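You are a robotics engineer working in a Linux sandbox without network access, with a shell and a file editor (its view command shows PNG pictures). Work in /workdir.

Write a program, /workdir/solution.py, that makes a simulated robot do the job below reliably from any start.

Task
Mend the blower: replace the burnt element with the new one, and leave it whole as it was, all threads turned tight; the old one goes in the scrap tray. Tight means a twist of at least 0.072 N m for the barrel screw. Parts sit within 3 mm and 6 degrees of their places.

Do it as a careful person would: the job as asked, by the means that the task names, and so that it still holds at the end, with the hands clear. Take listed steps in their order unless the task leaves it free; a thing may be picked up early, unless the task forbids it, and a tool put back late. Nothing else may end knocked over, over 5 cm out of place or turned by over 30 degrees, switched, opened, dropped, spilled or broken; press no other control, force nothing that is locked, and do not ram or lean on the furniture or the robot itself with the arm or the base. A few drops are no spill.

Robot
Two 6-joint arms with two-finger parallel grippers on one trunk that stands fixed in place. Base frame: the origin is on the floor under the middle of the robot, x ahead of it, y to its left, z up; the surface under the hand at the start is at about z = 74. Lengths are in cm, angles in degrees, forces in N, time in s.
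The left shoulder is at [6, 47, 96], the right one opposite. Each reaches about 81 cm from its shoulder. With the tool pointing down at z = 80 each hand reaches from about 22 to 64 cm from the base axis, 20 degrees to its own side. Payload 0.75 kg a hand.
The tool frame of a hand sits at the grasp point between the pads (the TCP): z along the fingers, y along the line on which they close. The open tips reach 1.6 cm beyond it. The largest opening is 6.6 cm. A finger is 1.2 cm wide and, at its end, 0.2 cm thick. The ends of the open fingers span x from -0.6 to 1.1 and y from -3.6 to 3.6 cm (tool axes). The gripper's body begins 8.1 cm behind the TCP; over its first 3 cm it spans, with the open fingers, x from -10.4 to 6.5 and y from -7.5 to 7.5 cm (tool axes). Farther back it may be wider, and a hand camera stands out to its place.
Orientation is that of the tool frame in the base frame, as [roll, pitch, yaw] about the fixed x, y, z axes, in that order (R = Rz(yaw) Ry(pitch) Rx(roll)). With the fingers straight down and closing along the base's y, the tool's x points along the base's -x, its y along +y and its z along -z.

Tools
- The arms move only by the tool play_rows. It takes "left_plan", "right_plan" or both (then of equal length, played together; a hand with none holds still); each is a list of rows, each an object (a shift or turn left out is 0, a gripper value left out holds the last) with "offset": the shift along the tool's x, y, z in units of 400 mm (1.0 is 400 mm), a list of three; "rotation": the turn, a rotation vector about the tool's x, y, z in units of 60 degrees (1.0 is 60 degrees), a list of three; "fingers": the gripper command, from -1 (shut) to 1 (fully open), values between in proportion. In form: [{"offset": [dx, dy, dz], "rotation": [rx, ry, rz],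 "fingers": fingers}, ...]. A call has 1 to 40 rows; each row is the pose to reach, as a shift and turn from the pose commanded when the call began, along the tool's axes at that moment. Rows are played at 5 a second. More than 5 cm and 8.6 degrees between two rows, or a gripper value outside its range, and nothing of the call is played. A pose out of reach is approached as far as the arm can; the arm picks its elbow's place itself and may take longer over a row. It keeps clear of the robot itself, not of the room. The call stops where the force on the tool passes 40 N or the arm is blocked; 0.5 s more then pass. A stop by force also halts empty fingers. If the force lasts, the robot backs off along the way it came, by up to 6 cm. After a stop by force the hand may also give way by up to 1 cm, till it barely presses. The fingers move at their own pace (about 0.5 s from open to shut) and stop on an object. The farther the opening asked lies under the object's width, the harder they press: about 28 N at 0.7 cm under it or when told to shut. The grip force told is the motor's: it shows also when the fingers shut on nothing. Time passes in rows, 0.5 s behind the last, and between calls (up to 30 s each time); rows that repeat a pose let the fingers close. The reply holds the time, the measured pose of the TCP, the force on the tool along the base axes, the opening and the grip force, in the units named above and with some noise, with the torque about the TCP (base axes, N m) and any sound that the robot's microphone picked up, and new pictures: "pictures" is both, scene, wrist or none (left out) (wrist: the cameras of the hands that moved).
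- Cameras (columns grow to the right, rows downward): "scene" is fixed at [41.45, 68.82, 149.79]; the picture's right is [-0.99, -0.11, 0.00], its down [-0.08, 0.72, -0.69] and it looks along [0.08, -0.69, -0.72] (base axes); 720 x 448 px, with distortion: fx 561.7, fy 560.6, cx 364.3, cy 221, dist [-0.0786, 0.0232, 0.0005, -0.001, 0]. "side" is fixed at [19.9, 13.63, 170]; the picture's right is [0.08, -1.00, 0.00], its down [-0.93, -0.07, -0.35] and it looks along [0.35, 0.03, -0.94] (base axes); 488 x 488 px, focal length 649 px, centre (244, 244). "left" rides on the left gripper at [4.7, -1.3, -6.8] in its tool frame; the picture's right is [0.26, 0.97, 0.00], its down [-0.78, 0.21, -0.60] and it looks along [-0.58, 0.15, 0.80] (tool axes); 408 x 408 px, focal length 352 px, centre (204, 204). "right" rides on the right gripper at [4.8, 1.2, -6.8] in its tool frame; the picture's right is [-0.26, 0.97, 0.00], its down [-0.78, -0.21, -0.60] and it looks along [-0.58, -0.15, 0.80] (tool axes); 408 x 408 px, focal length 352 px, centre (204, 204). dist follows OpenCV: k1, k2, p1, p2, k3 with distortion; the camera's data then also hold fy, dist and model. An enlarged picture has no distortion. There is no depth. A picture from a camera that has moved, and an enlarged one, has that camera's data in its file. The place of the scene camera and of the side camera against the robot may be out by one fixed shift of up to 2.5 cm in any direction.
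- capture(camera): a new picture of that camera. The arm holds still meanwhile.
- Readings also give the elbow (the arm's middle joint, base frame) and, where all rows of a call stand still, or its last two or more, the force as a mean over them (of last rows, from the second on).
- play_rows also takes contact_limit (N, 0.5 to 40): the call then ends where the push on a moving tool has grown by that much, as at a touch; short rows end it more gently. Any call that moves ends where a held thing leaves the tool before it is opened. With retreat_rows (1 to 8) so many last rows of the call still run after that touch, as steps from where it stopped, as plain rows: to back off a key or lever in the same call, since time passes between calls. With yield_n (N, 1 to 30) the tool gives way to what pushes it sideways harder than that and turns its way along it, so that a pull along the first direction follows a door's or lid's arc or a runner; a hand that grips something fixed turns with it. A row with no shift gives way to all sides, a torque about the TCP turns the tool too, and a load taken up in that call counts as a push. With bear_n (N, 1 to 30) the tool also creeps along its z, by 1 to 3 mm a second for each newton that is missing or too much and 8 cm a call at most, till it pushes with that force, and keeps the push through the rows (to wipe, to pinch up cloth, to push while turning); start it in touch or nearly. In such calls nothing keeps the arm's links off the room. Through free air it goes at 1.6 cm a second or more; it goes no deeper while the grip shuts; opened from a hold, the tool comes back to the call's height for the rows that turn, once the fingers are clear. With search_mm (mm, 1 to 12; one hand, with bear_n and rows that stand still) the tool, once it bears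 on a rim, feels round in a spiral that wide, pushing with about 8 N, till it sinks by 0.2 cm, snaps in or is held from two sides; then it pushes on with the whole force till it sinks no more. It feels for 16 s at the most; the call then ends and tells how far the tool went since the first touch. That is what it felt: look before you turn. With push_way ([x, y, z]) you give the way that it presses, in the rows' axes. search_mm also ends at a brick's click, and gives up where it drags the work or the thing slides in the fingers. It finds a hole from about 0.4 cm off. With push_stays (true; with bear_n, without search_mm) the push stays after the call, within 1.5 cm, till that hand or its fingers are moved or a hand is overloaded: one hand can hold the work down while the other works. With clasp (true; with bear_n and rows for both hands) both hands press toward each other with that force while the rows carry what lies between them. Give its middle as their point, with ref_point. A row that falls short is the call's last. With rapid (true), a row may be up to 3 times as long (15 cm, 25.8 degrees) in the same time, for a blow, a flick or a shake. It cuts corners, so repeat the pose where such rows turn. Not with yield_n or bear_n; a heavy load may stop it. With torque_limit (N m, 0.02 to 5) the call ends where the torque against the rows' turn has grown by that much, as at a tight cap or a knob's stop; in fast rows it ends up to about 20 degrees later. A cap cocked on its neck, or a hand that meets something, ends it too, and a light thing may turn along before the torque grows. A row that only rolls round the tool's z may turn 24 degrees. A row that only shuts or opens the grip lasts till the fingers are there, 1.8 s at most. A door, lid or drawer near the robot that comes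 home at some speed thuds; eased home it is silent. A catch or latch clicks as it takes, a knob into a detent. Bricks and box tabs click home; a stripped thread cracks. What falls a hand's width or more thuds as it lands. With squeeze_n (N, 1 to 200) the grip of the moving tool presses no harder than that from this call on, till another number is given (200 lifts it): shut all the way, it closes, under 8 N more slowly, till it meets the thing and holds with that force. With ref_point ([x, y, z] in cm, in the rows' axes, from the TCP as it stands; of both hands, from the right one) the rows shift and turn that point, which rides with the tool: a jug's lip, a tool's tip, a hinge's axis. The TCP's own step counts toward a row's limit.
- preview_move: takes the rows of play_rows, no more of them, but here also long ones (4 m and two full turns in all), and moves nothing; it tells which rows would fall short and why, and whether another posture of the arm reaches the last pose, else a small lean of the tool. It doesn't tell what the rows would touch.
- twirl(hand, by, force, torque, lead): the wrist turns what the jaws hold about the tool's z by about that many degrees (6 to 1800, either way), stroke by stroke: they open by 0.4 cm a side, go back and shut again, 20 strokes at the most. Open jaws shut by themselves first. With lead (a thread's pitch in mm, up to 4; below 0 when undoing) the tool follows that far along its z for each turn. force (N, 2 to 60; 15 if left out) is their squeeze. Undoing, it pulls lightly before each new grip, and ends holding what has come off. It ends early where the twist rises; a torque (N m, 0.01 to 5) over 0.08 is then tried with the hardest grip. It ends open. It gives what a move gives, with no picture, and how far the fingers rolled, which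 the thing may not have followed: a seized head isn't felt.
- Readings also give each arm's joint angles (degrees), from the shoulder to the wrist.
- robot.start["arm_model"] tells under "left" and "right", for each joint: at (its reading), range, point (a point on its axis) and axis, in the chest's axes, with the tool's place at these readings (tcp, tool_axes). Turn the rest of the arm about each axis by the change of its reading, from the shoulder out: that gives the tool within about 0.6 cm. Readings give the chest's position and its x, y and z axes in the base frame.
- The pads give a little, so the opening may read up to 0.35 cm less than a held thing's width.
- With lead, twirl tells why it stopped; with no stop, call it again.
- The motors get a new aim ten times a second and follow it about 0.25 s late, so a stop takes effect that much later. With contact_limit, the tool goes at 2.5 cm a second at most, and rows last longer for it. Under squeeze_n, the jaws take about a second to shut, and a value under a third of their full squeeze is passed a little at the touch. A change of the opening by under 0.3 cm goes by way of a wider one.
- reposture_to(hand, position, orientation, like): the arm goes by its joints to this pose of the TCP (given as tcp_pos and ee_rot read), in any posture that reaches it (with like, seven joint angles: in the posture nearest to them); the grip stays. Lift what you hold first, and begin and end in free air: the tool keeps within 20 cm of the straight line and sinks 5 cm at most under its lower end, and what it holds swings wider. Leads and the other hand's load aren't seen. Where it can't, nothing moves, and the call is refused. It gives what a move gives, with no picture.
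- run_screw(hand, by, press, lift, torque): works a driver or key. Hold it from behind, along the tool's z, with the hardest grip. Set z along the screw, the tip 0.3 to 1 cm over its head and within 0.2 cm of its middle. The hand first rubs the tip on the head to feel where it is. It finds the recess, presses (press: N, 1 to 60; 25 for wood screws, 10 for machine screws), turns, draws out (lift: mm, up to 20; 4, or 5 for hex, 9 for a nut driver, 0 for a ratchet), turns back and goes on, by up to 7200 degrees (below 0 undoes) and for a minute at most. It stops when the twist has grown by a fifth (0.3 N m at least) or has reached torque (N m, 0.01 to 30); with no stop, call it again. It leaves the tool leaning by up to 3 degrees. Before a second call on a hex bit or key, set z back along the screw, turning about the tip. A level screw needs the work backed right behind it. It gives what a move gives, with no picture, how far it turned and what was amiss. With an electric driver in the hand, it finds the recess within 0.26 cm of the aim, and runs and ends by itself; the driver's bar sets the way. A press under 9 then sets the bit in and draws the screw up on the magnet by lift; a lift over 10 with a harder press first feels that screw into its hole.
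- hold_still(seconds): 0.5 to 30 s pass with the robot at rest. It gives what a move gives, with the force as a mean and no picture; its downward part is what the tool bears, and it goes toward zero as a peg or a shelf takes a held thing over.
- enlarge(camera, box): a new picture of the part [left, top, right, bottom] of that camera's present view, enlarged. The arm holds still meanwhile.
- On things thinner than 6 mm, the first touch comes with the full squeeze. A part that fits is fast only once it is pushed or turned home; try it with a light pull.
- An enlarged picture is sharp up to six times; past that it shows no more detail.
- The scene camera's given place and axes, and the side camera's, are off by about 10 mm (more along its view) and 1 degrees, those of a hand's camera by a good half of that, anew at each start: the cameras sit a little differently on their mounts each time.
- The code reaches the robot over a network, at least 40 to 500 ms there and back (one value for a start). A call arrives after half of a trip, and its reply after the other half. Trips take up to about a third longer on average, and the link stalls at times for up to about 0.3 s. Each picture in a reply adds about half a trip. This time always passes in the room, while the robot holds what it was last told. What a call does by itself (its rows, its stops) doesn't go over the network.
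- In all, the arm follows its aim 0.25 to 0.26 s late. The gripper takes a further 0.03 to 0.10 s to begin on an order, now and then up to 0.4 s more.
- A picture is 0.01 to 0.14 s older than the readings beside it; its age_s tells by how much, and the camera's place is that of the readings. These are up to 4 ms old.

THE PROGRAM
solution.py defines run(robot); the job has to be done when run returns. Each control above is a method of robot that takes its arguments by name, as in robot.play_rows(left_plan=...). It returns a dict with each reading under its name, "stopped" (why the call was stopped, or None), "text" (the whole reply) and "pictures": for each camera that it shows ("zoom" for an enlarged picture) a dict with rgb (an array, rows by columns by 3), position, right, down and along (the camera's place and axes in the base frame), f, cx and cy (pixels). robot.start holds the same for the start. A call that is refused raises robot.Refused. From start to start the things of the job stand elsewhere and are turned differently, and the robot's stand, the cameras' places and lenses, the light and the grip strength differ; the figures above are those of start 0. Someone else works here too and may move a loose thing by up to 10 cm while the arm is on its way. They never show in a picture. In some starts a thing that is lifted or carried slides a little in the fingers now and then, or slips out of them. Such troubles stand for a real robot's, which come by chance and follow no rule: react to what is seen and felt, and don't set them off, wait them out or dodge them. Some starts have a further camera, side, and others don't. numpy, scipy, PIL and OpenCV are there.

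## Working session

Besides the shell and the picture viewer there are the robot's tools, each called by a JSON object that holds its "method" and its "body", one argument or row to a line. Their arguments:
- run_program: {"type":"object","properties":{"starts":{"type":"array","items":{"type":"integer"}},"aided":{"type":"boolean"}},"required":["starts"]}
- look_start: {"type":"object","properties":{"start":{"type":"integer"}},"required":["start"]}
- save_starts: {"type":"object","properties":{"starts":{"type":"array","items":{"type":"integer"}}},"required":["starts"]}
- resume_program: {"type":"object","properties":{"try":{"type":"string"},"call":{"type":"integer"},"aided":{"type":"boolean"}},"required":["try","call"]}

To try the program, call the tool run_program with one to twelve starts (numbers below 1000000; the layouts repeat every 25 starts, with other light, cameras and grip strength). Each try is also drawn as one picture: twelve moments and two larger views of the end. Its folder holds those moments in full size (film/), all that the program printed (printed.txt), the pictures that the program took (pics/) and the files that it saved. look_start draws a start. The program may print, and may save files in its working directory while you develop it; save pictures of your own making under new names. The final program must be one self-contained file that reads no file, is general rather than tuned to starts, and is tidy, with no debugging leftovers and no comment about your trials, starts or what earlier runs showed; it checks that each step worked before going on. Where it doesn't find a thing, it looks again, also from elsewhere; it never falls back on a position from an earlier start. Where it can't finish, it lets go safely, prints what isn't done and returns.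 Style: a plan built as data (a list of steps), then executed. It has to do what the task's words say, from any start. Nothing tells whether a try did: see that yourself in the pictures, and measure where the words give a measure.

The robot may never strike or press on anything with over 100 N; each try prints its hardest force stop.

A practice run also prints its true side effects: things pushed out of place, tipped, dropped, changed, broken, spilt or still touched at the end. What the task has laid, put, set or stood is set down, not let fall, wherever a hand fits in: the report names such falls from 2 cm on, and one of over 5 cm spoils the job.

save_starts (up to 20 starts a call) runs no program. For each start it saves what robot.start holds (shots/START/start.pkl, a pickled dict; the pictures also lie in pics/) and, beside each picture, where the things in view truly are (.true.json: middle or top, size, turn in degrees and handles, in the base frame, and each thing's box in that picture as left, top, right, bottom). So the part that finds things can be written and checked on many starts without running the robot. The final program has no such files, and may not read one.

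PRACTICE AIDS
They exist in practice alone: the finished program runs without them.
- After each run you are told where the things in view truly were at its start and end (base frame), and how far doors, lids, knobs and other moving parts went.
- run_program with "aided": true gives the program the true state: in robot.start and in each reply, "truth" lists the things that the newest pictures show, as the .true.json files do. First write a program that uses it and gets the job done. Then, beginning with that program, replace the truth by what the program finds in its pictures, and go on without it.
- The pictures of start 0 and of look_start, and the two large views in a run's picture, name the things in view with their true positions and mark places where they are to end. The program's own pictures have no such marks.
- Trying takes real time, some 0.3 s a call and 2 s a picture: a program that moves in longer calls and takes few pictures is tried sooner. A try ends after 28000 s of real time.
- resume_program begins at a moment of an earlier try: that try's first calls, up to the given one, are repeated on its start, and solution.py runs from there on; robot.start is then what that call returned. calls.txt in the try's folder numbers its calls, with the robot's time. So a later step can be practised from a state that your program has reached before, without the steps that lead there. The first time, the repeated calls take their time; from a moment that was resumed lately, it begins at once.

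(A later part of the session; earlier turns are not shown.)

```bash
cd /workdir; cat dev/src/h_look.py dev/src/i_hands.py
```

```text
# ---------------------------------------------------------------- looking

def standing(name, yaws=(0,), foot=0.0):
    return [(foot + MODELS[name].middle[2], turn(Z * yaw)) for yaw in yaws]


def lying(height, yaws, rise=0.0):
    return [(height, frame(heading(yaw) + rise * Z, Z)) for yaw in yaws]


# The ways in which each thing may rest on the mat.
RESTS = {"driver": lying(1.35, range(0, 360, 9), rise=0.044), "tray": standing("tray", range(0, 180, 10)),
         "blower": standing("blower", range(0, 360, 9), PLATE_HEIGHT),
         "new element": lying(1.15, range(0, 180, 15)), "burnt element": lying(1.15, range(0, 180, 15)),
         "barrel": standing("barrel", range(0, 180, 15)), "sleeve": standing("sleeve"),
         "guard": standing("guard"), "nozzle": standing("nozzle")}
# The stack from the inside out, with the height of each part's foot over the plate.
SEATS = {"burnt element": 0, "new element": 0, "sleeve": 0, "barrel": 0, "guard": 0, "nozzle": 6.9}
SHIFTED = vec(0.4, 0.4, 0.02, 0.1, 0.1, 4)
WELL_SEEN = 0.55


class Eyes:
    """Moves the hands through free air and finds things with their cameras."""

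    def __init__(self, robot):
        self.link = Link(robot)
        self.world = World(self.link)
        self.left, self.right = self.world.arms
        self.board, self.blower = self.world["board"], self.world["blower"]
        self.last_seen = {"tray": (4, -26), "driver": (-9, -24), "new element": (4, -14)}

    def travel(self, arm, p, R, about=ORIGIN):
        """Takes a point of the tool to p, round whatever is in the way."""
        R = arm.leaned(p, R, about)
        for stop in Room(self.world, arm).route(arm.reach(p - R @ about, R)):
            arm.sweep(stop)

    def stand_by(self, arm):
        spot = arm.chain.shoulder + vec(24, -0.4 * arm.chain.shoulder[1], 10)
        if norm(arm.pose()[0] - spot) > 6:
            self.travel(arm, spot, downward(bearing(arm.chain.shoulder - spot)))

    def face(self, arm, target, distance, side=0, tilt=0):
        """Aims a hand's camera at a point: from the shoulder's side, or from so many degrees round it."""
        at, axes = self.world.mounts[arm]
        sight = at + distance * axes @ unit(vec(0, -0.2, 1))
        room = Room(self.world, arm)
        for detour in (0, 30, -30, 60, -60, 100, -100):
            R = downward(bearing(arm.chain.shoulder - target) + side + detour) @ turn(Y * tilt)
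            R = arm.leaned(target, R, sight)
            p = target - R @ sight
            if arm.joints_for(p, R) is not None and min(room.clearance(p, R), room.height(p, R)) > 1.5:
                return self.travel(arm, p, R)
        raise Trouble(f"the {arm.side} camera cannot be aimed at {np.round(target)}")

    def nearer_arm(self, target):
        """The free hand that is nearer to a point; the other one is taken out of its way."""
        free = [arm for arm in self.world.arms if self.held_by(arm) is None] or self.world.arms
        chosen = min(free, key=lambda arm: norm(arm.chain.shoulder - target))
        self.stand_by(self.other(chosen))
        return chosen

    def other(self, arm):
        return self.right if arm is self.left else self.left

    def held_by(self, arm):
        return next((thing for thing in self.world.things.values() if thing.parent is arm), None)

    def see(self, arm, *items, around=None, width=None):
        """Takes a picture and learns from it; returns how much of the last item was found."""
        self.view = self.world.snap(arm, around, width)
        return [self.world.observe(arm, self.view, item) or 0 for item in items if self.is_known(item)][-1]

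    @staticmethod
    def is_known(item):
        return isinstance(item, Arm) or item.p is not None

    def learn_mount(self, arm):
        """The fingers, at several openings, tell how the camera sits on the hand."""
        for side in (0, 50, -50):
            self.face(arm, vec(44, 0.3 * arm.chain.shoulder[1], TABLE_HEIGHT), 44, side)
            found = []
            for opening in (3.2, 1.4, arm.OPENING):
                arm.set_fingers(opening)
                found.append(self.see(arm, arm))
            if min(found) > WELL_SEEN:
                return
        raise Trouble(f"the {arm.side} camera does not show its fingers clearly")

    def find_kit(self):
        world, arm = self.world, self.left
        for x, y, side in ((45, 16, 0), (45, 16, -50), (45, 34, 0), (45, -2, 0), (30, 16, 0), (58, 16, 0)):
            target = vec(x, y, TABLE_HEIGHT + 4)
            self.face(arm, target, 44, side)
            view = world.snap(arm)
            if world.find(arm, view, self.blower, [(TABLE_HEIGHT + height, R) for height, R in RESTS["blower"]],
                          target, 20, depth=1.2):
                world.put(self.board, None, self.blower.p - PLATE_HEIGHT * Z, self.blower.R, (2, 2, 0.7, 0.1, 0.1, 3))
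                world.put(self.blower, self.board, PLATE_HEIGHT * Z, UPRIGHT, (0.4, 0.4, 0.02, 0.03, 0.03, 3))
                for name, height in SEATS.items():
                    if name != "new element":
                        world.put(world[name], self.blower, height * Z, UPRIGHT, (0.04, 0.04, 0.03, 0.3, 0.3, 1))
                if all((world.observe(arm, view, thing) or 0) > 0.5 for thing in (self.blower, self.board)):
                    return
                for thing in world.things.values():
                    thing.parent = thing.p = None
        raise Trouble("the blower is not to be seen")

    def seek(self, thing):
        """Searches the mat for a thing, from one lookout after another, first where it was last."""
        world, near = self.world, self.last_seen[thing.name]
        lookouts = [(*near[:2], 0), (*near[:2], 70), (0, 12, 0), (3, -18, -60), (-8, -22, 0), (0, 30, 0),
                    (6, 8, 80), (-8, 4, -70), (6, -32, 0)]
        thing.parent, thing.p = self.board, None
        for x, y, side in lookouts:
            centre = vec(x, y, 1)
            target = world.place_of(self.board, centre)
            arm = self.nearer_arm(target)
            try:
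                self.face(arm, target, 38, side, 15)
            except Trouble:
                continue
            self.see(arm, self.blower, self.board)
            if world.find(arm, self.view, thing, RESTS[thing.name], centre, 17):
                if abs(thing.R[2, 2]) < 0.5:
                    world.loosen(thing, (0, 0, 0, 0, 0, 10), axes=thing.R)
                world.observe(arm, self.view, thing)
                return
        raise Trouble(f"the {thing.name} is not to be seen")

    def lose(self, thing, why):
        """Gives up what was believed of a thing, so that it is sought afresh."""
        p, R = self.world.relative(thing, self.board)
        self.last_seen[thing.name] = p + R @ thing.model.middle
        thing.parent, thing.p = self.board, None
        raise Trouble(f"the {thing.name} {why}")

    def check_on(self, arm, thing, spread=SHIFTED, width=None):
        """Looks at a thing that was left alone for a while, and learns where it is now."""
        self.world.loosen(thing, spread, thing.model.middle)
        around = None if width is None else self.world.place_of(thing, thing.model.middle)
        if self.see(arm, self.blower, self.board, thing, around=around, width=width) < WELL_SEEN:
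            self.lose(thing, "is not where it was")

    def find_pins(self, thing):
        """Learns from close by at which end of a lying element its pins are, and how they are rolled."""
        world, middle = self.world, thing.model.middle
        flips = [turn(X * end) @ turn(Z * roll) for end in (0, 180) for roll in range(0, 180, 12)]
        arm, scores = self.nearer_arm(world.place_of(thing, middle)), 0
        for side in (0, 60, -60, 120):
            self.face(arm, world.place_of(thing, middle), 19, side, 10)
            self.check_on(arm, thing)
            self.see(arm, thing, around=world.place_of(thing, middle), width=10)
            scores = scores + world.pin_scores(arm, self.view, thing, flips)
            worse, better = sorted(np.reshape(scores, (2, -1)).max(axis=1))
            if better > 2 * worse + 0.7:
                flip = flips[scores.argmax()]
                world.put(thing, self.board, thing.p + thing.R @ (middle - flip @ middle), thing.R @ flip,
                          (0.1, 0.1, 0.05, 1, 1, 1), middle)
                world.loosen(thing, (0, 0, 0, 0, 0, 6), axes=thing.R)
                world.observe(arm, self.view, thing)
                return
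        self.lose(thing, "does not show its pins")

    def survey(self):
        """Finds the kit, and learns from several views of it where the arms truly are."""
        world = self.world
        for arm in (self.right, self.left):
            self.learn_mount(arm)
            if arm is self.right:
                self.stand_by(arm)
        self.find_kit()
        for arm, views in ((self.left, ((0, -8, 34, 60, 0), (0, 10, 34, -80, 25), (0, 0, 30, 110, 15), (-4, 4, 28, 0, 20))),
                           (self.right, ((0, -12, 40, 0, 0), (-6, -22, 30, 70, 20), (-2, -18, 30, -70, 5)))):
            for x, y, distance, side, tilt in views:
                self.face(arm, world.place_of(self.board, vec(x, y, 4)), distance, side, tilt)
                self.see(arm, self.blower, self.board, world["guard"], world["nozzle"])
            self.stand_by(arm)
        for name in ("tray", "driver", "new element"):
            self.seek(world[name])


# ---------------------------------------------------------------- handling

# How far above its foot a thing is gripped from behind and from the side,
# the opening that the jaws then read, and how hard they squeeze.
Hold = collections.namedtuple("Hold", "behind beside width squeeze")
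HOLDS = {"nozzle": Hold(2.1, 1.3, 3.15, 200), "guard": Hold(5.0, 4.2, 4.35, 20), "barrel": Hold(6.2, 2.8, 3.2, 15),
         "sleeve": Hold(4.2, 0.9, 2.75, 4), "burnt element": Hold(3.9, 0.75, 2.15, 25),
         "new element": Hold(3.9, 0.75, 2.15, 25), "driver": Hold(12.85, 10.9, 2.4, 200)}
IN_JAWS = vec(0.1, 0.04, 0.1, 0.7, 1.5, 0.7)
SLID = vec(0.5, 0.05, 0.7, 1, 9, 1)


class Hands(Eyes):
    """Picks things up, passes them from hand to hand and sets them down.

    The left hand holds things from behind, along their axis; the right one from the side.
    """

    def __init__(self, robot):
        super().__init__(robot)
        self.taken_from = {}

    def aim(self, thing, base, p, R, point=ORIGIN):
        """What gives a held thing this pose on a base: a place, the tool's axes, and the tool's point for it."""
        at, axes = self.world.relative(base, None)
        return at + axes @ (p + R @ point), axes @ R @ thing.R.T, thing.p + thing.R @ point

    @staticmethod
    def grip_point(thing):
        """The point of a held thing's axis that is nearest to the TCP, in the thing's frame."""
        return Z * (-thing.p @ thing.R[:, 2])

    def back_off(self, arm):
        """Draws a hand back along its fingers until it is clear of everything."""
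        room, (p, R) = Room(self.world, arm), arm.pose()
        for distance in range(16):
            goal = p - distance * R[:, 2]
            if min(room.clearance(goal, R), room.height(goal, R)) > 1.3:
                break
        if distance:
            arm.move(goal - 0.5 * R[:, 2], R, step=1.5)

    def close_in(self, arm, grip, back, look):
        """Brings the open jaws to a grip from this far back; looks on the way, and aims anew."""
        p, R = grip()
        self.travel(arm, p - back * R[:, 2], R)
        for rest in (2.5, 0):
            look(rest)
            p, R = grip()
            arm.go(p - rest * R[:, 2], R, within=0.1, step=2)
        look(None)
        arm.settle(*grip(), within=0.07)

    def shut(self, arm, thing):
        """Shuts the jaws on a thing, which from then on rides with the hand."""
        hold = HOLDS[thing.name]
        p, R = self.world.relative(thing, arm)
        arm.set_fingers(0, 6, squeeze_n=hold.squeeze)
        if abs(arm.gap - hold.width) > 0.45:
            arm.set_fingers(hold.width + 1.5)
            raise Trouble(f"the jaws missed the {thing.name}")
        point = Z * (-p @ R[:, 2])
        centred = swing(R[:, 2], R[:, 2] * (1, 0, 1)) @ R
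        self.world.put(thing, arm, (p + R @ point) * (1, 0, 1) - centred @ point, centred, IN_JAWS, point)

    def regard(self, thing, spread=IN_JAWS):
        """Learns how a held thing sits in the jaws."""
        arm = thing.parent
        if arm.gap < HOLDS[thing.name].width - 0.7:
            self.lose(thing, "has left the jaws")
        self.view = self.world.snap(arm)
        for play in (spread, SLID, 2 * SLID):
            self.world.loosen(thing, play, self.grip_point(thing))
            if (self.world.observe(arm, self.view, thing, WELL_SEEN) or 0) >= WELL_SEEN:
                return
        raise Trouble(f"the {thing.name} does not show in the jaws")

    def release(self, thing, base, p, R, spread):
        """Opens the jaws on a thing that now rests on a base, and takes the hand away."""
        arm = thing.parent
        arm.set_fingers(arm.OPENING if abs(thing.R[2, 2]) > 0.8 else arm.gap + 1.2, 3)
        self.world.put(thing, base, p, R, spread, thing.model.middle)
        self.back_off(arm)

    def grip_from_above(self, thing, look):
        """The left hand grips a standing thing."""
        arm, world, height = self.left, self.world, HOLDS[thing.name].behind
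        camera = heading(bearing(arm.chain.shoulder - world.place_of(thing)))
        if thing.name == "barrel":
            camera = along(world.relative(thing, None)[1][:, 0], camera)

        def grip():
            p, R = world.relative(thing, None)
            return p + R[:, 2] * height, frame(-R[:, 2], camera)

        arm.set_fingers(arm.OPENING)
        self.close_in(arm, grip, thing.model.top - height + 6, look)
        self.shut(arm, thing)

    def pick_standing(self, thing):
        self.stand_by(self.right)
        self.grip_from_above(thing, lambda rest: self.check_on(self.left, thing, SHIFTED * (1 if rest else 0.2)))
        self.back_off(self.left)
        self.regard(thing)

    def grip_from_side(self, room, thing, height, way):
        """The grip on a lying thing with the fingertips just off the mat, the camera toward its foot or top."""
        p, R = self.world.relative(thing, None)
        point = p + R[:, 2] * height
        axes = room.arm.leaned(point, frame(R[:, 2] * R[2, 2] - Z, -way * R[:, 2]), ORIGIN)
        return point + axes[:, 2] * min(room.height(point, axes) - 0.15, 0) / -axes[2, 2], axes

    def pick_lying(self, thing):
        """Picks a thing up from the side: if it can be done, so that it is ready to be handed over."""
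        world, hold, choices = self.world, HOLDS[thing.name], []
        opening = hold.width + 1.6
        if thing.name == "new element":
            self.find_pins(thing)
        for arm in world.arms:
            room = Room(world, arm, opening, but=(thing, self.other(arm)))
            for height, way in itertools.product(hold.beside + vec(0, 1.9, 3.4), (1, -1)):
                p, R = self.grip_from_side(room, thing, height, way)
                q, lean = arm.joints_for(p, R), angle_between(R[:, 2], -Z)
                if q is not None and abs(q[5]) < 165 and lean < 40:
                    ready = arm is self.right and way == 1 and height == hold.beside and lean < 11
                    merit = 10 * room.clearance(p, R, 0.5) + 2 * ready - 0.1 * lean - 0.1 * abs(height - thing.model.top / 2)
                    choices.append((merit, room, height, way))
        if not choices:
            raise Trouble(f"the {thing.name} is out of reach")
        _, room, height, way = max(choices, key=lambda choice: choice[0])
        arm = room.arm
        self.stand_by(self.other(arm))
        arm.set_fingers(arm.OPENING)

        def look(rest):
            self.check_on(arm, thing, SHIFTED * (1 if rest else 0.2))
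            if rest == 0:
                arm.set_fingers(opening)

        self.close_in(arm, lambda: self.grip_from_side(room, thing, height, way), 11, look)
        rested = world.relative(thing, self.board)
        self.shut(arm, thing)
        self.taken_from.setdefault(thing.name, rested)
        arm.shift(2.5 * Z, step=1)
        self.regard(thing)

    def lowered(self, room, thing, p, R, floor):
        """The aim at which a held thing, or else a fingertip, meets the floor."""
        at, axes, about = self.aim(thing, self.board, p, R, thing.model.middle)
        axes = room.arm.leaned(at, axes, about)
        return at + Z * (floor - room.height(at - axes @ about, axes)), axes, about

    def set_down(self, thing, p, R, floor=0.0, look=()):
        """Sets a held thing down in this pose on the board; returns with the hand clear of it."""
        arm, world = thing.parent, self.world
        for height in (6, 1.5):
            at, axes, about = self.lowered(Room(world, arm), thing, p, R, floor)
            (self.travel if height > 2 else Arm.go)(arm, at + height * Z, axes, about)
            self.regard(thing)
            for other in (self.blower, self.board, *look):
                world.observe(arm, self.view, other)
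        room = Room(world, arm, arm.gap + 1.2)
        at, axes, about = self.lowered(room, thing, p, R, floor)
        arm.go(at + 0.5 * Z, axes, about, within=0.1, step=1)
        arm.nudge(at + 0.1 * Z, axes, about)
        arm.nudge(at - 0.25 * Z, axes, about, free=False)
        here, turned = world.relative(thing, self.board)
        middle = here + turned @ thing.model.middle
        rested = swing(turned[:, 2], R[:, 2]) @ turned
        middle[2] = (p + R @ thing.model.middle)[2]
        self.release(thing, self.board, middle - rested @ thing.model.middle, rested, (0.2, 0.2, 0.03, 0.3, 0.3, 2))

    def free_spots(self, arm, thing, merit):
        """Places on the mat, best first: clear of other things, and as the merit of their true place says."""
        room = Room(self.world, arm, but=self.world.arms)
        spots = np.array([(x, y, 0) for x in range(-14, 12, 2) for y in range(-36, 37, 2)], float)
        p, R = self.world.relative(self.board, None)
        places = spots @ R.T + p
        return spots[np.argsort([-merit(place, free) for place, free in zip(places, room.others.query(places + Z)[0])])]

    def park(self, thing):
        """Stands the thing in the left hand on a free place of the mat, turned as it is."""
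        shoulder = self.left.chain.shoulder
        spot = self.free_spots(self.left, thing, lambda place, free: min(free, 10)
                               - 0.03 * max(abs(norm((place - shoulder)[:2]) - 41) - 6, 0) ** 2 + 0.02 * place[1])[0]
        R = self.world.relative(thing, self.board)[1]
        self.set_down(thing, spot, swing(R[:, 2], Z) @ R)

    def lay_down(self, thing, spots, floor, suits=lambda p, R: True, look=()):
        """Lays a thing that is held from the side at the first of these spots where the hand fits."""
        arm, world = thing.parent, self.world
        room = Room(world, arm, arm.gap + 1.2, but=(self.other(arm), *look))
        height, lying_axes = RESTS[thing.name][0]
        up = bearing(-thing.R[2])
        for spot in spots:
            choices = []
            for yaw in range(0, 360, 15):
                R = turn(Z * yaw) @ lying_axes @ turn(-Z * up)
                p = spot + (floor + height) * Z - R @ thing.model.middle
                at, axes, about = self.lowered(room, thing, p, R, floor)
                q = arm.joints_for(at - axes @ about, axes)
                slope = abs(np.degrees(np.arcsin((axes @ thing.R)[2, 2])))
                if q is not None and abs(q[5]) < 150 and slope < 7 and suits(p, R):
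                    choices.append((room.clearance(at - axes @ about, axes, 1.5) - 0.002 * abs(q[5]) - 0.03 * slope, p, R))
            merit, p, R = max(choices, key=lambda choice: choice[0], default=(0, None, None))
            if merit > 0.9:
                return self.set_down(thing, p, R, floor, look)
        raise Trouble(f"there is no place to lay the {thing.name}")

    def lay_handily(self, thing):
        """Lays a thing down where the right hand can pick it up well."""
        arm, right = thing.parent, self.right.chain.shoulder
        self.stand_by(self.other(arm))

        def merit(place, free):
            return (min(free, 5) - 0.4 * max(norm((place - right)[:2]) - 56, 0)
                    - 0.2 * max(norm((place - arm.chain.shoulder)[:2]) - 56, 0))

        def suits(p, R):
            at, axes = self.world.relative(self.board, None)
            return angle_between(-axes @ R[:, 2], (right - at - axes @ p) * (1, 1, 0)) < 125

        self.lay_down(thing, self.free_spots(arm, thing, merit)[:40], 0, suits)

    def meeting(self, thing):
        """The pose in which the holder offers a thing: upright, over the mat, where both hands have room."""
        world, left, right, hold = self.world, self.left, self.right, HOLDS[thing.name]
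        holder, best = thing.parent, (-np.inf, None)
        rooms = {arm: Room(world, arm, but=world.arms) for arm in world.arms}
        for x, y in itertools.product((-13, -9, -5), range(-32, 1, 3)):
            spot = world.place_of(self.board, vec(x, y, 15))
            axis = unit(Z + 0.2 * heading(bearing(left.chain.shoulder - spot)))
            ahead = heading(bearing(spot - right.chain.shoulder))
            ahead = ahead - Z * (ahead @ axis) / axis[2]
            across = along(np.cross(axis, ahead), left.chain.shoulder - spot)
            poses = {right: (spot, frame(ahead, -axis)), left: (spot + (hold.behind - hold.beside) * axis, frame(-axis, across))}
            ends = [(arm, p - back * R[:, 2], R) for arm, (p, R) in poses.items()
                    for back in (0, 7 if arm is right else thing.model.top - hold.behind + 5)]
            if all(arm.joints_for(p, R) is not None for arm, p, R in ends):
                merit = (min(rooms[arm].clearance(p, R, 5) for arm, p, R in ends)
                         - 0.1 * norm(spot - left.chain.shoulder) + 0.03 * x)
                best = max(best, (merit, (spot, poses[holder][1])), key=lambda choice: choice[0])
        if best[1] is None:
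            raise Trouble("there is no place for the hands to meet")
        spot, R = best[1]
        return spot, R @ swing(thing.R[:, 2], -X if holder is right else -Z), thing.p + thing.R[:, 2] * hold.beside

    def hand_over(self, thing):
        """Passes a thing to the other hand, whose fingers close crosswise to those that hold it."""
        world, hold, giver = self.world, HOLDS[thing.name], thing.parent
        taker = self.other(giver)
        self.stand_by(taker)
        taker.set_fingers(taker.OPENING)
        self.travel(giver, *self.meeting(thing))
        self.regard(thing)

        def grip():
            (p, R), axes = world.relative(thing, None), giver.pose()[1]
            if taker is self.left:
                return p + R[:, 2] * hold.behind, frame(-R[:, 2], along(axes[:, 1], taker.chain.shoulder - p))
            ahead = frame(R[:, 2], along(axes[:, 1], p - taker.chain.shoulder))[:, 0]
            return p + R[:, 2] * hold.beside - 0.4 * ahead, frame(ahead, -R[:, 2])

        def look(rest):
            if self.see(taker, giver, thing) < WELL_SEEN:
                raise Trouble(f"the {taker.side} camera does not show the {thing.name}")
            if not rest:
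                self.see(giver, thing, taker)

        self.close_in(taker, grip, thing.model.top - hold.behind + 5 if taker is self.left else 7, look)
        self.shut(taker, thing)
        giver.set_fingers(giver.OPENING, 3)
        self.back_off(giver)
        self.regard(thing)
        self.stand_by(giver)

    def is_held_well(self, thing):
        """Whether a thing sits in its hand as that hand is meant to hold it."""
        hold = HOLDS[thing.name]
        axis, height, play = (-Z, hold.behind, 1.5) if thing.parent is self.left else (-X, hold.beside, 0.5)
        return angle_between(thing.R[:, 2], axis) < 14 and abs(self.grip_point(thing)[2] - height) < play

    def fetch(self, thing):
        """Gets a thing into the left hand, held from behind, from wherever it is."""
        for _ in range(9):
            if thing.p is None:
                self.seek(thing)
            elif not isinstance(thing.parent, Arm):
                (self.pick_standing if thing.R[2, 2] > 0.9 else self.pick_lying)(thing)
            elif not self.is_held_well(thing):
                self.lay_handily(thing)
            elif thing.parent is self.right:
                self.hand_over(thing)
            else:
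                return
        raise Trouble(f"the {thing.name} cannot be gripped well")
```

```bash
cd /workdir; cat dev/src/j_job.py; cat dev/drive.py dev/dbg.py dev/cfg.json solution.py; ls dev/*.sh 2>/dev/null
```

```text
# ---------------------------------------------------------------- the job

# For each part: the part that it goes over, the height of its foot where it meets that part,
# and how far beyond its seat the hand is sent to press it home.
Fit = collections.namedtuple("Fit", "over entry press")
FITS = {"new element": Fit(None, 0.9, 0.7), "sleeve": Fit("new element", 5.2, 0.25), "barrel": Fit("sleeve", 6.8, 0.3),
        "guard": Fit("barrel", 4.8, 0.35), "nozzle": Fit("barrel", 7.5, 0.9)}
NUDGED = vec(0.06, 0.06, 0.005, 0.02, 0.02, 0.6)
SEATED = vec(0.03, 0.03, 0.03, 0.3, 0.3, 0.7)
BIT_HEIGHT, THREAD, STROKE, RISE = 0.53, 0.47, 270, 0.0525


class Job(Hands):
    """The steps of the repair. Each may be called again after it has failed."""

    def __init__(self, robot):
        super().__init__(robot)
        self.undone = [0.0, 0.0]
        self.tight_heights = [None, None]

    def stack(self):
        return [self.world[name] for name in SEATS if self.world[name].parent is self.blower]

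    def look_at_blower(self, *things, around=None, width=None):
        """The left camera learns where the blower is, and then where these things are."""
        self.world.loosen(self.blower, NUDGED)
        shown = [part for part in self.stack()[-1:] if part not in things]
        if self.see(self.left, self.blower, around=around, width=width) < 0.4:
            self.world.loosen(self.blower, 10 * NUDGED)
            self.world.observe(self.left, self.view, self.blower)
        return [self.world.observe(self.left, self.view, thing) or 0 for thing in (self.board, *shown, *things)][-1]

    def steer(self, thing, height, how, offset=ORIGIN, R=UPRIGHT, **options):
        """Brings the foot of the held part to this height over the plate."""
        return how(self.left, *self.aim(thing, self.blower, offset + height * Z, R), **options)

    def height_of(self, thing):
        return self.world.relative(thing, self.blower)[0][2]

    def pull_off(self, thing):
        """Grips the outermost part and draws it straight up until it is free."""
        def look(rest):
            if self.look_at_blower(thing) < WELL_SEEN:
                raise Trouble(f"the {thing.name} does not show on the blower")

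        self.stand_by(self.right)
        self.grip_from_above(thing, look)
        p, R = self.left.pose()
        for height in (0.5, 1.0, 1.6):
            self.left.nudge(p + height * Z, R, free=False)
        self.regard(thing)
        self.look_at_blower()
        clear = max([self.world.relative(part, self.blower)[0][2] + part.model.top for part in self.stack()], default=0)
        self.left.move(p + (clear - SEATS[thing.name] + 2.2) * Z, R, step=0.9)
        self.regard(thing)

    def take_off(self, name):
        thing = self.world[name]
        if thing.parent is self.blower:
            self.pull_off(thing)
        if thing.parent is self.left and name == "barrel":
            yaw = max((90, -90), key=lambda yaw: -abs(self.wrist_for(thing, BAR_TOP, turn(Z * yaw))))
            self.set_down(thing, BAR_TOP, turn(Z * yaw), floor=BAR_TOP[2])
        elif thing.parent is self.left:
            self.park(thing)

    def wrist_for(self, thing, p, R):
        """The angle of the last joint at which the held thing has this pose on the board."""
        at, axes, about = self.aim(thing, self.board, p, R)
        return wrap(bearing(axes[:, 0]) - bearing(thing.parent.chain.shoulder - at))

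    def scrap(self, name):
        thing, tray = self.world[name], self.world["tray"]
        if thing.parent is self.blower:
            self.pull_off(thing)
        if thing.parent is self.left:
            self.hand_over(thing)
        self.face(self.right, self.world.place_of(tray), 30)
        self.check_on(self.right, tray)
        self.lay_down(thing, [tray.p * (1, 1, 0)], TRAY_FLOOR, look=(tray,))
        self.stand_by(self.right)

    def put_on(self, name):
        thing, fit, seat = self.world[name], FITS[name], SEATS[name]
        self.fetch(thing)
        R = min((UPRIGHT, turn(Z * 180)), key=lambda R: abs(self.wrist_for(thing, ORIGIN, R))) if name == "new element" else UPRIGHT
        clear = max([part.p[2] + part.model.top for part in self.stack()], default=0)
        self.steer(thing, clear + 3, lambda arm, *aim: self.travel(arm, *aim), R=R)
        for height in (clear + 1.5, fit.entry + 0.4):
            self.regard(thing)
            self.look_at_blower(thing)
            self.steer(thing, height, Arm.go, R=R, within=0.1, step=1.2)
        for attempt in range(7):
            offset = 0.09 * heading(60 * attempt) * bool(attempt)
            self.steer(thing, fit.entry + 0.3, Arm.settle, offset, R)
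            self.regard(thing, IN_JAWS / 2)
            self.look_at_blower(thing)
            self.steer(thing, fit.entry + 0.3, Arm.settle, offset, R, within=0.04)
            self.steer(thing, fit.entry, Arm.nudge, offset, R)
            self.steer(thing, fit.entry - 0.5, Arm.nudge, offset, R, free=False)
            self.regard(thing, IN_JAWS * (1, 1, 3, 1, 1, 1))
            self.look_at_blower(thing)
            print("   entry", name, self.world.relative(thing, self.blower)[0])
            if self.height_of(thing) < fit.entry - 0.25:
                break
        else:
            raise Trouble(f"the {name} does not go on")
        if self.height_of(thing) > seat + 1.5:
            self.steer(thing, seat + 1.2, Arm.move, R=R, step=0.7)
            self.regard(thing)
            self.look_at_blower(thing)
            self.steer(thing, seat + 1.1, Arm.settle, R=R, within=0.05)
            self.steer(thing, seat + 0.5, Arm.nudge, R=R)
        self.steer(thing, seat, Arm.nudge, R=R, free=False)
        self.steer(thing, seat - fit.press, Arm.nudge, R=R, free=False)
        self.regard(thing, IN_JAWS * (1, 1, 3, 1, 1, 1))
        self.look_at_blower(thing)
        print("   seat", name, self.world.relative(thing, self.blower)[0], rotvec(self.world.relative(thing, self.blower)[1]))
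        self.release(thing, self.blower, seat * Z, R, SEATED)

    def put_back(self, name):
        thing = self.world[name]
        if thing.parent is self.left:
            self.hand_over(thing)
        p, R = self.taken_from[name]
        self.set_down(thing, p, R @ turn(-Z * bearing(-thing.R[2])) @ turn(Z * bearing(R[2])))
        self.stand_by(self.right)

    def steer_bit(self, screw, height, how, **options):
        arm = self.left
        axes = frame(-Z, arm.pose()[1][:, 0])
        return how(arm, self.world.place_of(self.blower, SCREW_HOLES[screw] + height * Z), axes, self.world["driver"].p, **options)

    def sight_tip(self):
        """Learns just where the driver's tip is, with the plain mat behind it."""
        driver, arm = self.world["driver"], self.left
        spot = self.free_spots(arm, driver, lambda place, free: min(free, 8) - 0.05 * norm(place - arm.chain.shoulder))[0]
        above = self.world.place_of(self.board, spot + 8 * Z)
        self.travel(arm, above, downward(bearing(arm.chain.shoulder - above)), driver.p)
        self.regard(driver, IN_JAWS * (1, 1, 1, 1, 1, 6))
        for play in (IN_JAWS / 2, 2 * IN_JAWS):
            self.world.loosen(driver, play, self.grip_point(driver))
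            if self.see(arm, driver, around=self.world.place_of(driver), width=4.5) > 0.65:
                return
        raise Trouble("the driver's tip does not show")

    def bring_bit(self, screw):
        """Takes the driver's tip to just over a screw."""
        driver, arm = self.world["driver"], self.left
        self.fetch(driver)
        self.sight_tip()
        above = self.world.place_of(self.blower, SCREW_HOLES[screw] + 10 * Z)
        self.travel(arm, above, downward(bearing(arm.chain.shoulder - above)), driver.p)
        for height in (5, 2):
            self.look_at_blower()
            self.steer_bit(screw, height, Arm.go, step=2)

    def stroke(self, screw, way, seat, press, limit):
        """One swing of the wrist with the bit in a screw. Returns how far it went and the bit's height."""
        arm, driver = self.left, self.world["driver"]
        arm.roll(arm.q[5] - way * STROKE / 2)
        self.steer_bit(screw, seat + 0.65, Arm.settle)
        self.world.loosen(driver, IN_JAWS / 8, self.grip_point(driver))
        found = self.look_at_blower(driver, around=self.world.place_of(driver), width=7)
        self.steer_bit(screw, seat + 0.6, Arm.settle, within=0.07)
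        self.steer_bit(screw, seat + 0.2, Arm.nudge)
        self.steer_bit(screw, seat - press, Arm.nudge, free=False)
        before = arm.q[5]
        print("   before", self.world.relative(driver, self.blower)[0], end="")
        arm.roll(way * STROKE, torque_limit=limit)
        turned, height = abs(arm.q[5] - before), self.height_of(driver)
        print("   stroke", screw, way, round(turned), self.world.relative(driver, self.blower)[0], arm.read("tcp_pos")[2], "tip %.2f" % found, driver.p, arm.read("moment")[2], [t["centre"][2] for t in self.link.readings.get("truth", []) if "screw" in t["name"] and "barrel" in t["name"]])
        arm.nudge(arm.point(driver.p) + 0.8 * Z, arm.pose()[1], driver.p)
        if self.height_of(driver) < height + 0.55:
            self.steer_bit(screw, height + 0.8, Arm.nudge)
        return turned, height

    def undo(self, screw):
        self.bring_bit(screw)
        seat = BIT_HEIGHT
        for count in range(12):
            turned, seat = self.stroke(screw, -1, seat, 0.45 if count < 2 else 0.15, 0.35)
        self.steer_bit(screw, 10, Arm.move)

    def tighten(self, screw):
        self.bring_bit(screw)
        seat = BIT_HEIGHT + THREAD
        for count in range(16):
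            turned, seat = self.stroke(screw, 1, seat, 0.4, 0.18)
            if turned < 60:
                break
        self.steer_bit(screw, 10, Arm.move)

    def clear_hands(self):
        for arm in self.world.arms:
            self.stand_by(arm)


PLAN = [
    ("survey",),
    ("take_off", "nozzle"),
    ("take_off", "guard"),
    ("undo", 0),
    ("undo", 1),
    ("put_back", "driver"),
    ("take_off", "barrel"),
    ("take_off", "sleeve"),
    ("scrap", "burnt element"),
    ("put_on", "new element"),
    ("put_on", "sleeve"),
    ("put_on", "barrel"),
    ("tighten", 0),
    ("tighten", 1),
    ("put_back", "driver"),
    ("put_on", "guard"),
    ("put_on", "nozzle"),
    ("clear_hands",),
]
CFG=json.load(open('/workdir/dev/cfg.json'))
globals().update(CFG.get('set',{}))
def run(robot):
    VERB[0]=CFG.get('verb',1); t=time.time(); first=0
    if robot.start['time']>0:
        first=CFG['step']; job=restore(Job,robot,glob.glob('/workdir/runs/%s*/%s.pkl'%(CFG['run'],CFG.get('state','s%d'%first)))[0])
    else: job=Job(robot)
    try:
        if CFG.get('exp'):
            exec(open('/workdir/dev/'+CFG['exp']).read(),globals()); return experiment(job)
        for k,(action,*args) in enumerate(PLAN):
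            if k<first: continue
            if k>=CFG.get('end',99): break
            print('STEP',k,action,args,'call',CALLS[0],'t',job.link.readings['time'],'real',round(time.time()-t),flush=True)
            getattr(job,action)(*args)
            dump(job,'s%d.pkl'%(k+1))
            if TRUTH and args and args[0] in TN: compare(job,'blower',args[0])
    finally:
        savelog(); print('END call',CALLS[0],'real',round(time.time()-t),'t',job.link.readings['time'],'cpu',round(time.process_time()),{k:np.round(v).tolist() for k,v in SPENT.items()})
# development hooks: logging of observations, truth comparison, state pickles
import json,os
SPENT={}; LOG=[]; CALLS=[0]; VERB=[1]; TRUTH={}
_call=Link.call
def call(self,name,**kw):
    t0=time.time(); s0=self.readings['time']; r=_call(self,name,**kw); CALLS[0]+=1; e=SPENT.setdefault(name,[0,0,0]); e[0]+=1; e[1]+=time.time()-t0; e[2]+=self.readings['time']-s0
    for t in r.get('truth',[]):
        if 'centre' in t: TRUTH[t['name']]=dict(t,call=CALLS[0])
    if r.get('stopped') and VERB[0]: print('      ! call',CALLS[0],r['stopped'][:90])
    h=[l for l in r.get('text','').split('\n') if 'heard' in l]
    if h and VERB[0]: print('      ~ call',CALLS[0],h)
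    return r
Link.call=call
_obs=World.observe
def observe(self,arm,view,item,*a,**k):
    p0,R0=self.seen_from(arm,item); scr=self.screen(arm,view,item)
    f=_obs(self,arm,view,item,*a,**k); p,R=self.seen_from(arm,item)
    name=item.side+' hand' if isinstance(item,Arm) else item.name
    if not LOG or LOG[-1]['view'] is not view: LOG.append(dict(view=view,call=CALLS[0],arm=arm.side,gap=arm.gap,items=[]))
    LOG[-1]['items'].append((name,p0,R0,p,R,f))
    LOG[-1]['all']={t.name:self.seen_from(arm,t) for t in self.things.values() if t.p is not None}
    LOG[-1]['hands']=[(h.gap,*self.seen_from(arm,h)) for h in self.arms]
    if VERB[0]>1 and f is not None: print('      obs',CALLS[0],arm.side[0],name,'%.2f'%f,'d',R.T@(p-p0),R.T@rotvec(R@R0.T))
    return f
World.observe=observe
def savelog(name='log.pkl'):
    out=[dict(e,view=dict(rgb=e['view'].rgb.astype(np.uint8),f=e['view'].f,cx=e['view'].centre[0]+.5,cy=e['view'].centre[1]+.5)) for e in LOG]
    pickle.dump(out,open(name,'wb'))
def dump(job,name):
    w=job.world; w.catch_up(); ref=lambda x:None if x is None else ('arm',x.side) if isinstance(x,Arm) else ('thing',x.name)
    S=dict(calls=CALLS[0],spread=w.spread,arms={a.side:(a.errors,a.play_state,w.joints[a],w.mounts[a]) for a in w.arms},
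       things={t.name:(ref(t.parent),t.p,t.R) for t in w.things.values()},model=job.link.robot.start['arm_model'],
       notes={k:v for k,v in vars(job).items() if isinstance(v,(dict,list,float,int,np.ndarray))})
    pickle.dump(S,open(name,'wb'))
def restore(cls,robot,name):
    S=pickle.load(open(name,'rb')); robot.start['arm_model']=S['model']; robot.start['pictures']=START['pictures']
    job=cls(robot); w=job.world; CALLS[0]=S['calls']; w.spread=S['spread']
    for a in w.arms: a.errors,a.play_state,w.joints[a],w.mounts[a]=S['arms'][a.side]
    for n,(par,p,R) in S['things'].items():
        t=w[n]; t.p,t.R=p,R; t.parent=None if par is None else w[par[1]] if par[0]=='thing' else getattr(w,par[1])
    vars(job).update(S['notes']); return job
TN={'new element':('new element',vec(0,0,2.15)),'burnt element':('burnt element',vec(0,0,2.15)),'tray':('scrap tray',vec(0,0,1.4)),'driver':('cross screwdriver',vec(0,0,10.2)),
    'nozzle':('nozzle',vec(0,0,2.2)),'guard':('heat guard',vec(0,0,2.9)),'barrel':('steel barrel',vec(0,0,3.75)),'sleeve':('sleeve',vec(0,0,2.9)),'blower':('hand blower',vec(3.75,0,-4.55))}
def compare(job,*names):
    w=job.world; out=[]
    for n in names:
        T=[t for k,t in TRUTH.items() if TN[n][0] in k and ('hand blower'!=TN[n][0] or 'board' not in k)]
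        if w[n].p is None or not T: out.append(n+' ?'); continue
        t=T[0]; p,R=w.relative(w[n],None)
        out.append('%s err%s tilt %.1f/%s yaw %.0f/%s%s'%(n,p+R@TN[n][1]-t['centre'],angle_between(R[:,2],Z),t['tilt'],bearing(R[:,0]) if R[2,2]>.7 else bearing(R[:,2]),t['yaw'],'' if t['call']==CALLS[0] else ' (old %d)'%(CALLS[0]-t['call'])))
    print('   =',CALLS[0],'; '.join(out))
_shut=Hands.shut
def shut(self,arm,thing):
    p,R=self.world.relative(thing,arm); sf=arm.set_fingers; gaps=[]
    arm.set_fingers=lambda *a,**k:(sf(*a,**k),gaps.append(arm.gap))[0]
    try: _shut(self,arm,thing)
    finally:
        del arm.set_fingers
        h=-p@R[:,2]
        if VERB[0]: print('   shut',CALLS[0],arm.side,thing.name,'gap',gaps[:1],'h %.2f'%h,'off',p+R[:,2]*h,'axis',R[:,2])
Hands.shut=shut
{"exp":"exp.py","verb":1,"run":"064","step":17,"set":{"WELL_SEEN":0.45}}
exec(open('/workdir/dev/S.py').read()); exec(open('/workdir/dev/dbg.py').read()); exec(open('/workdir/dev/drive.py').read())
```

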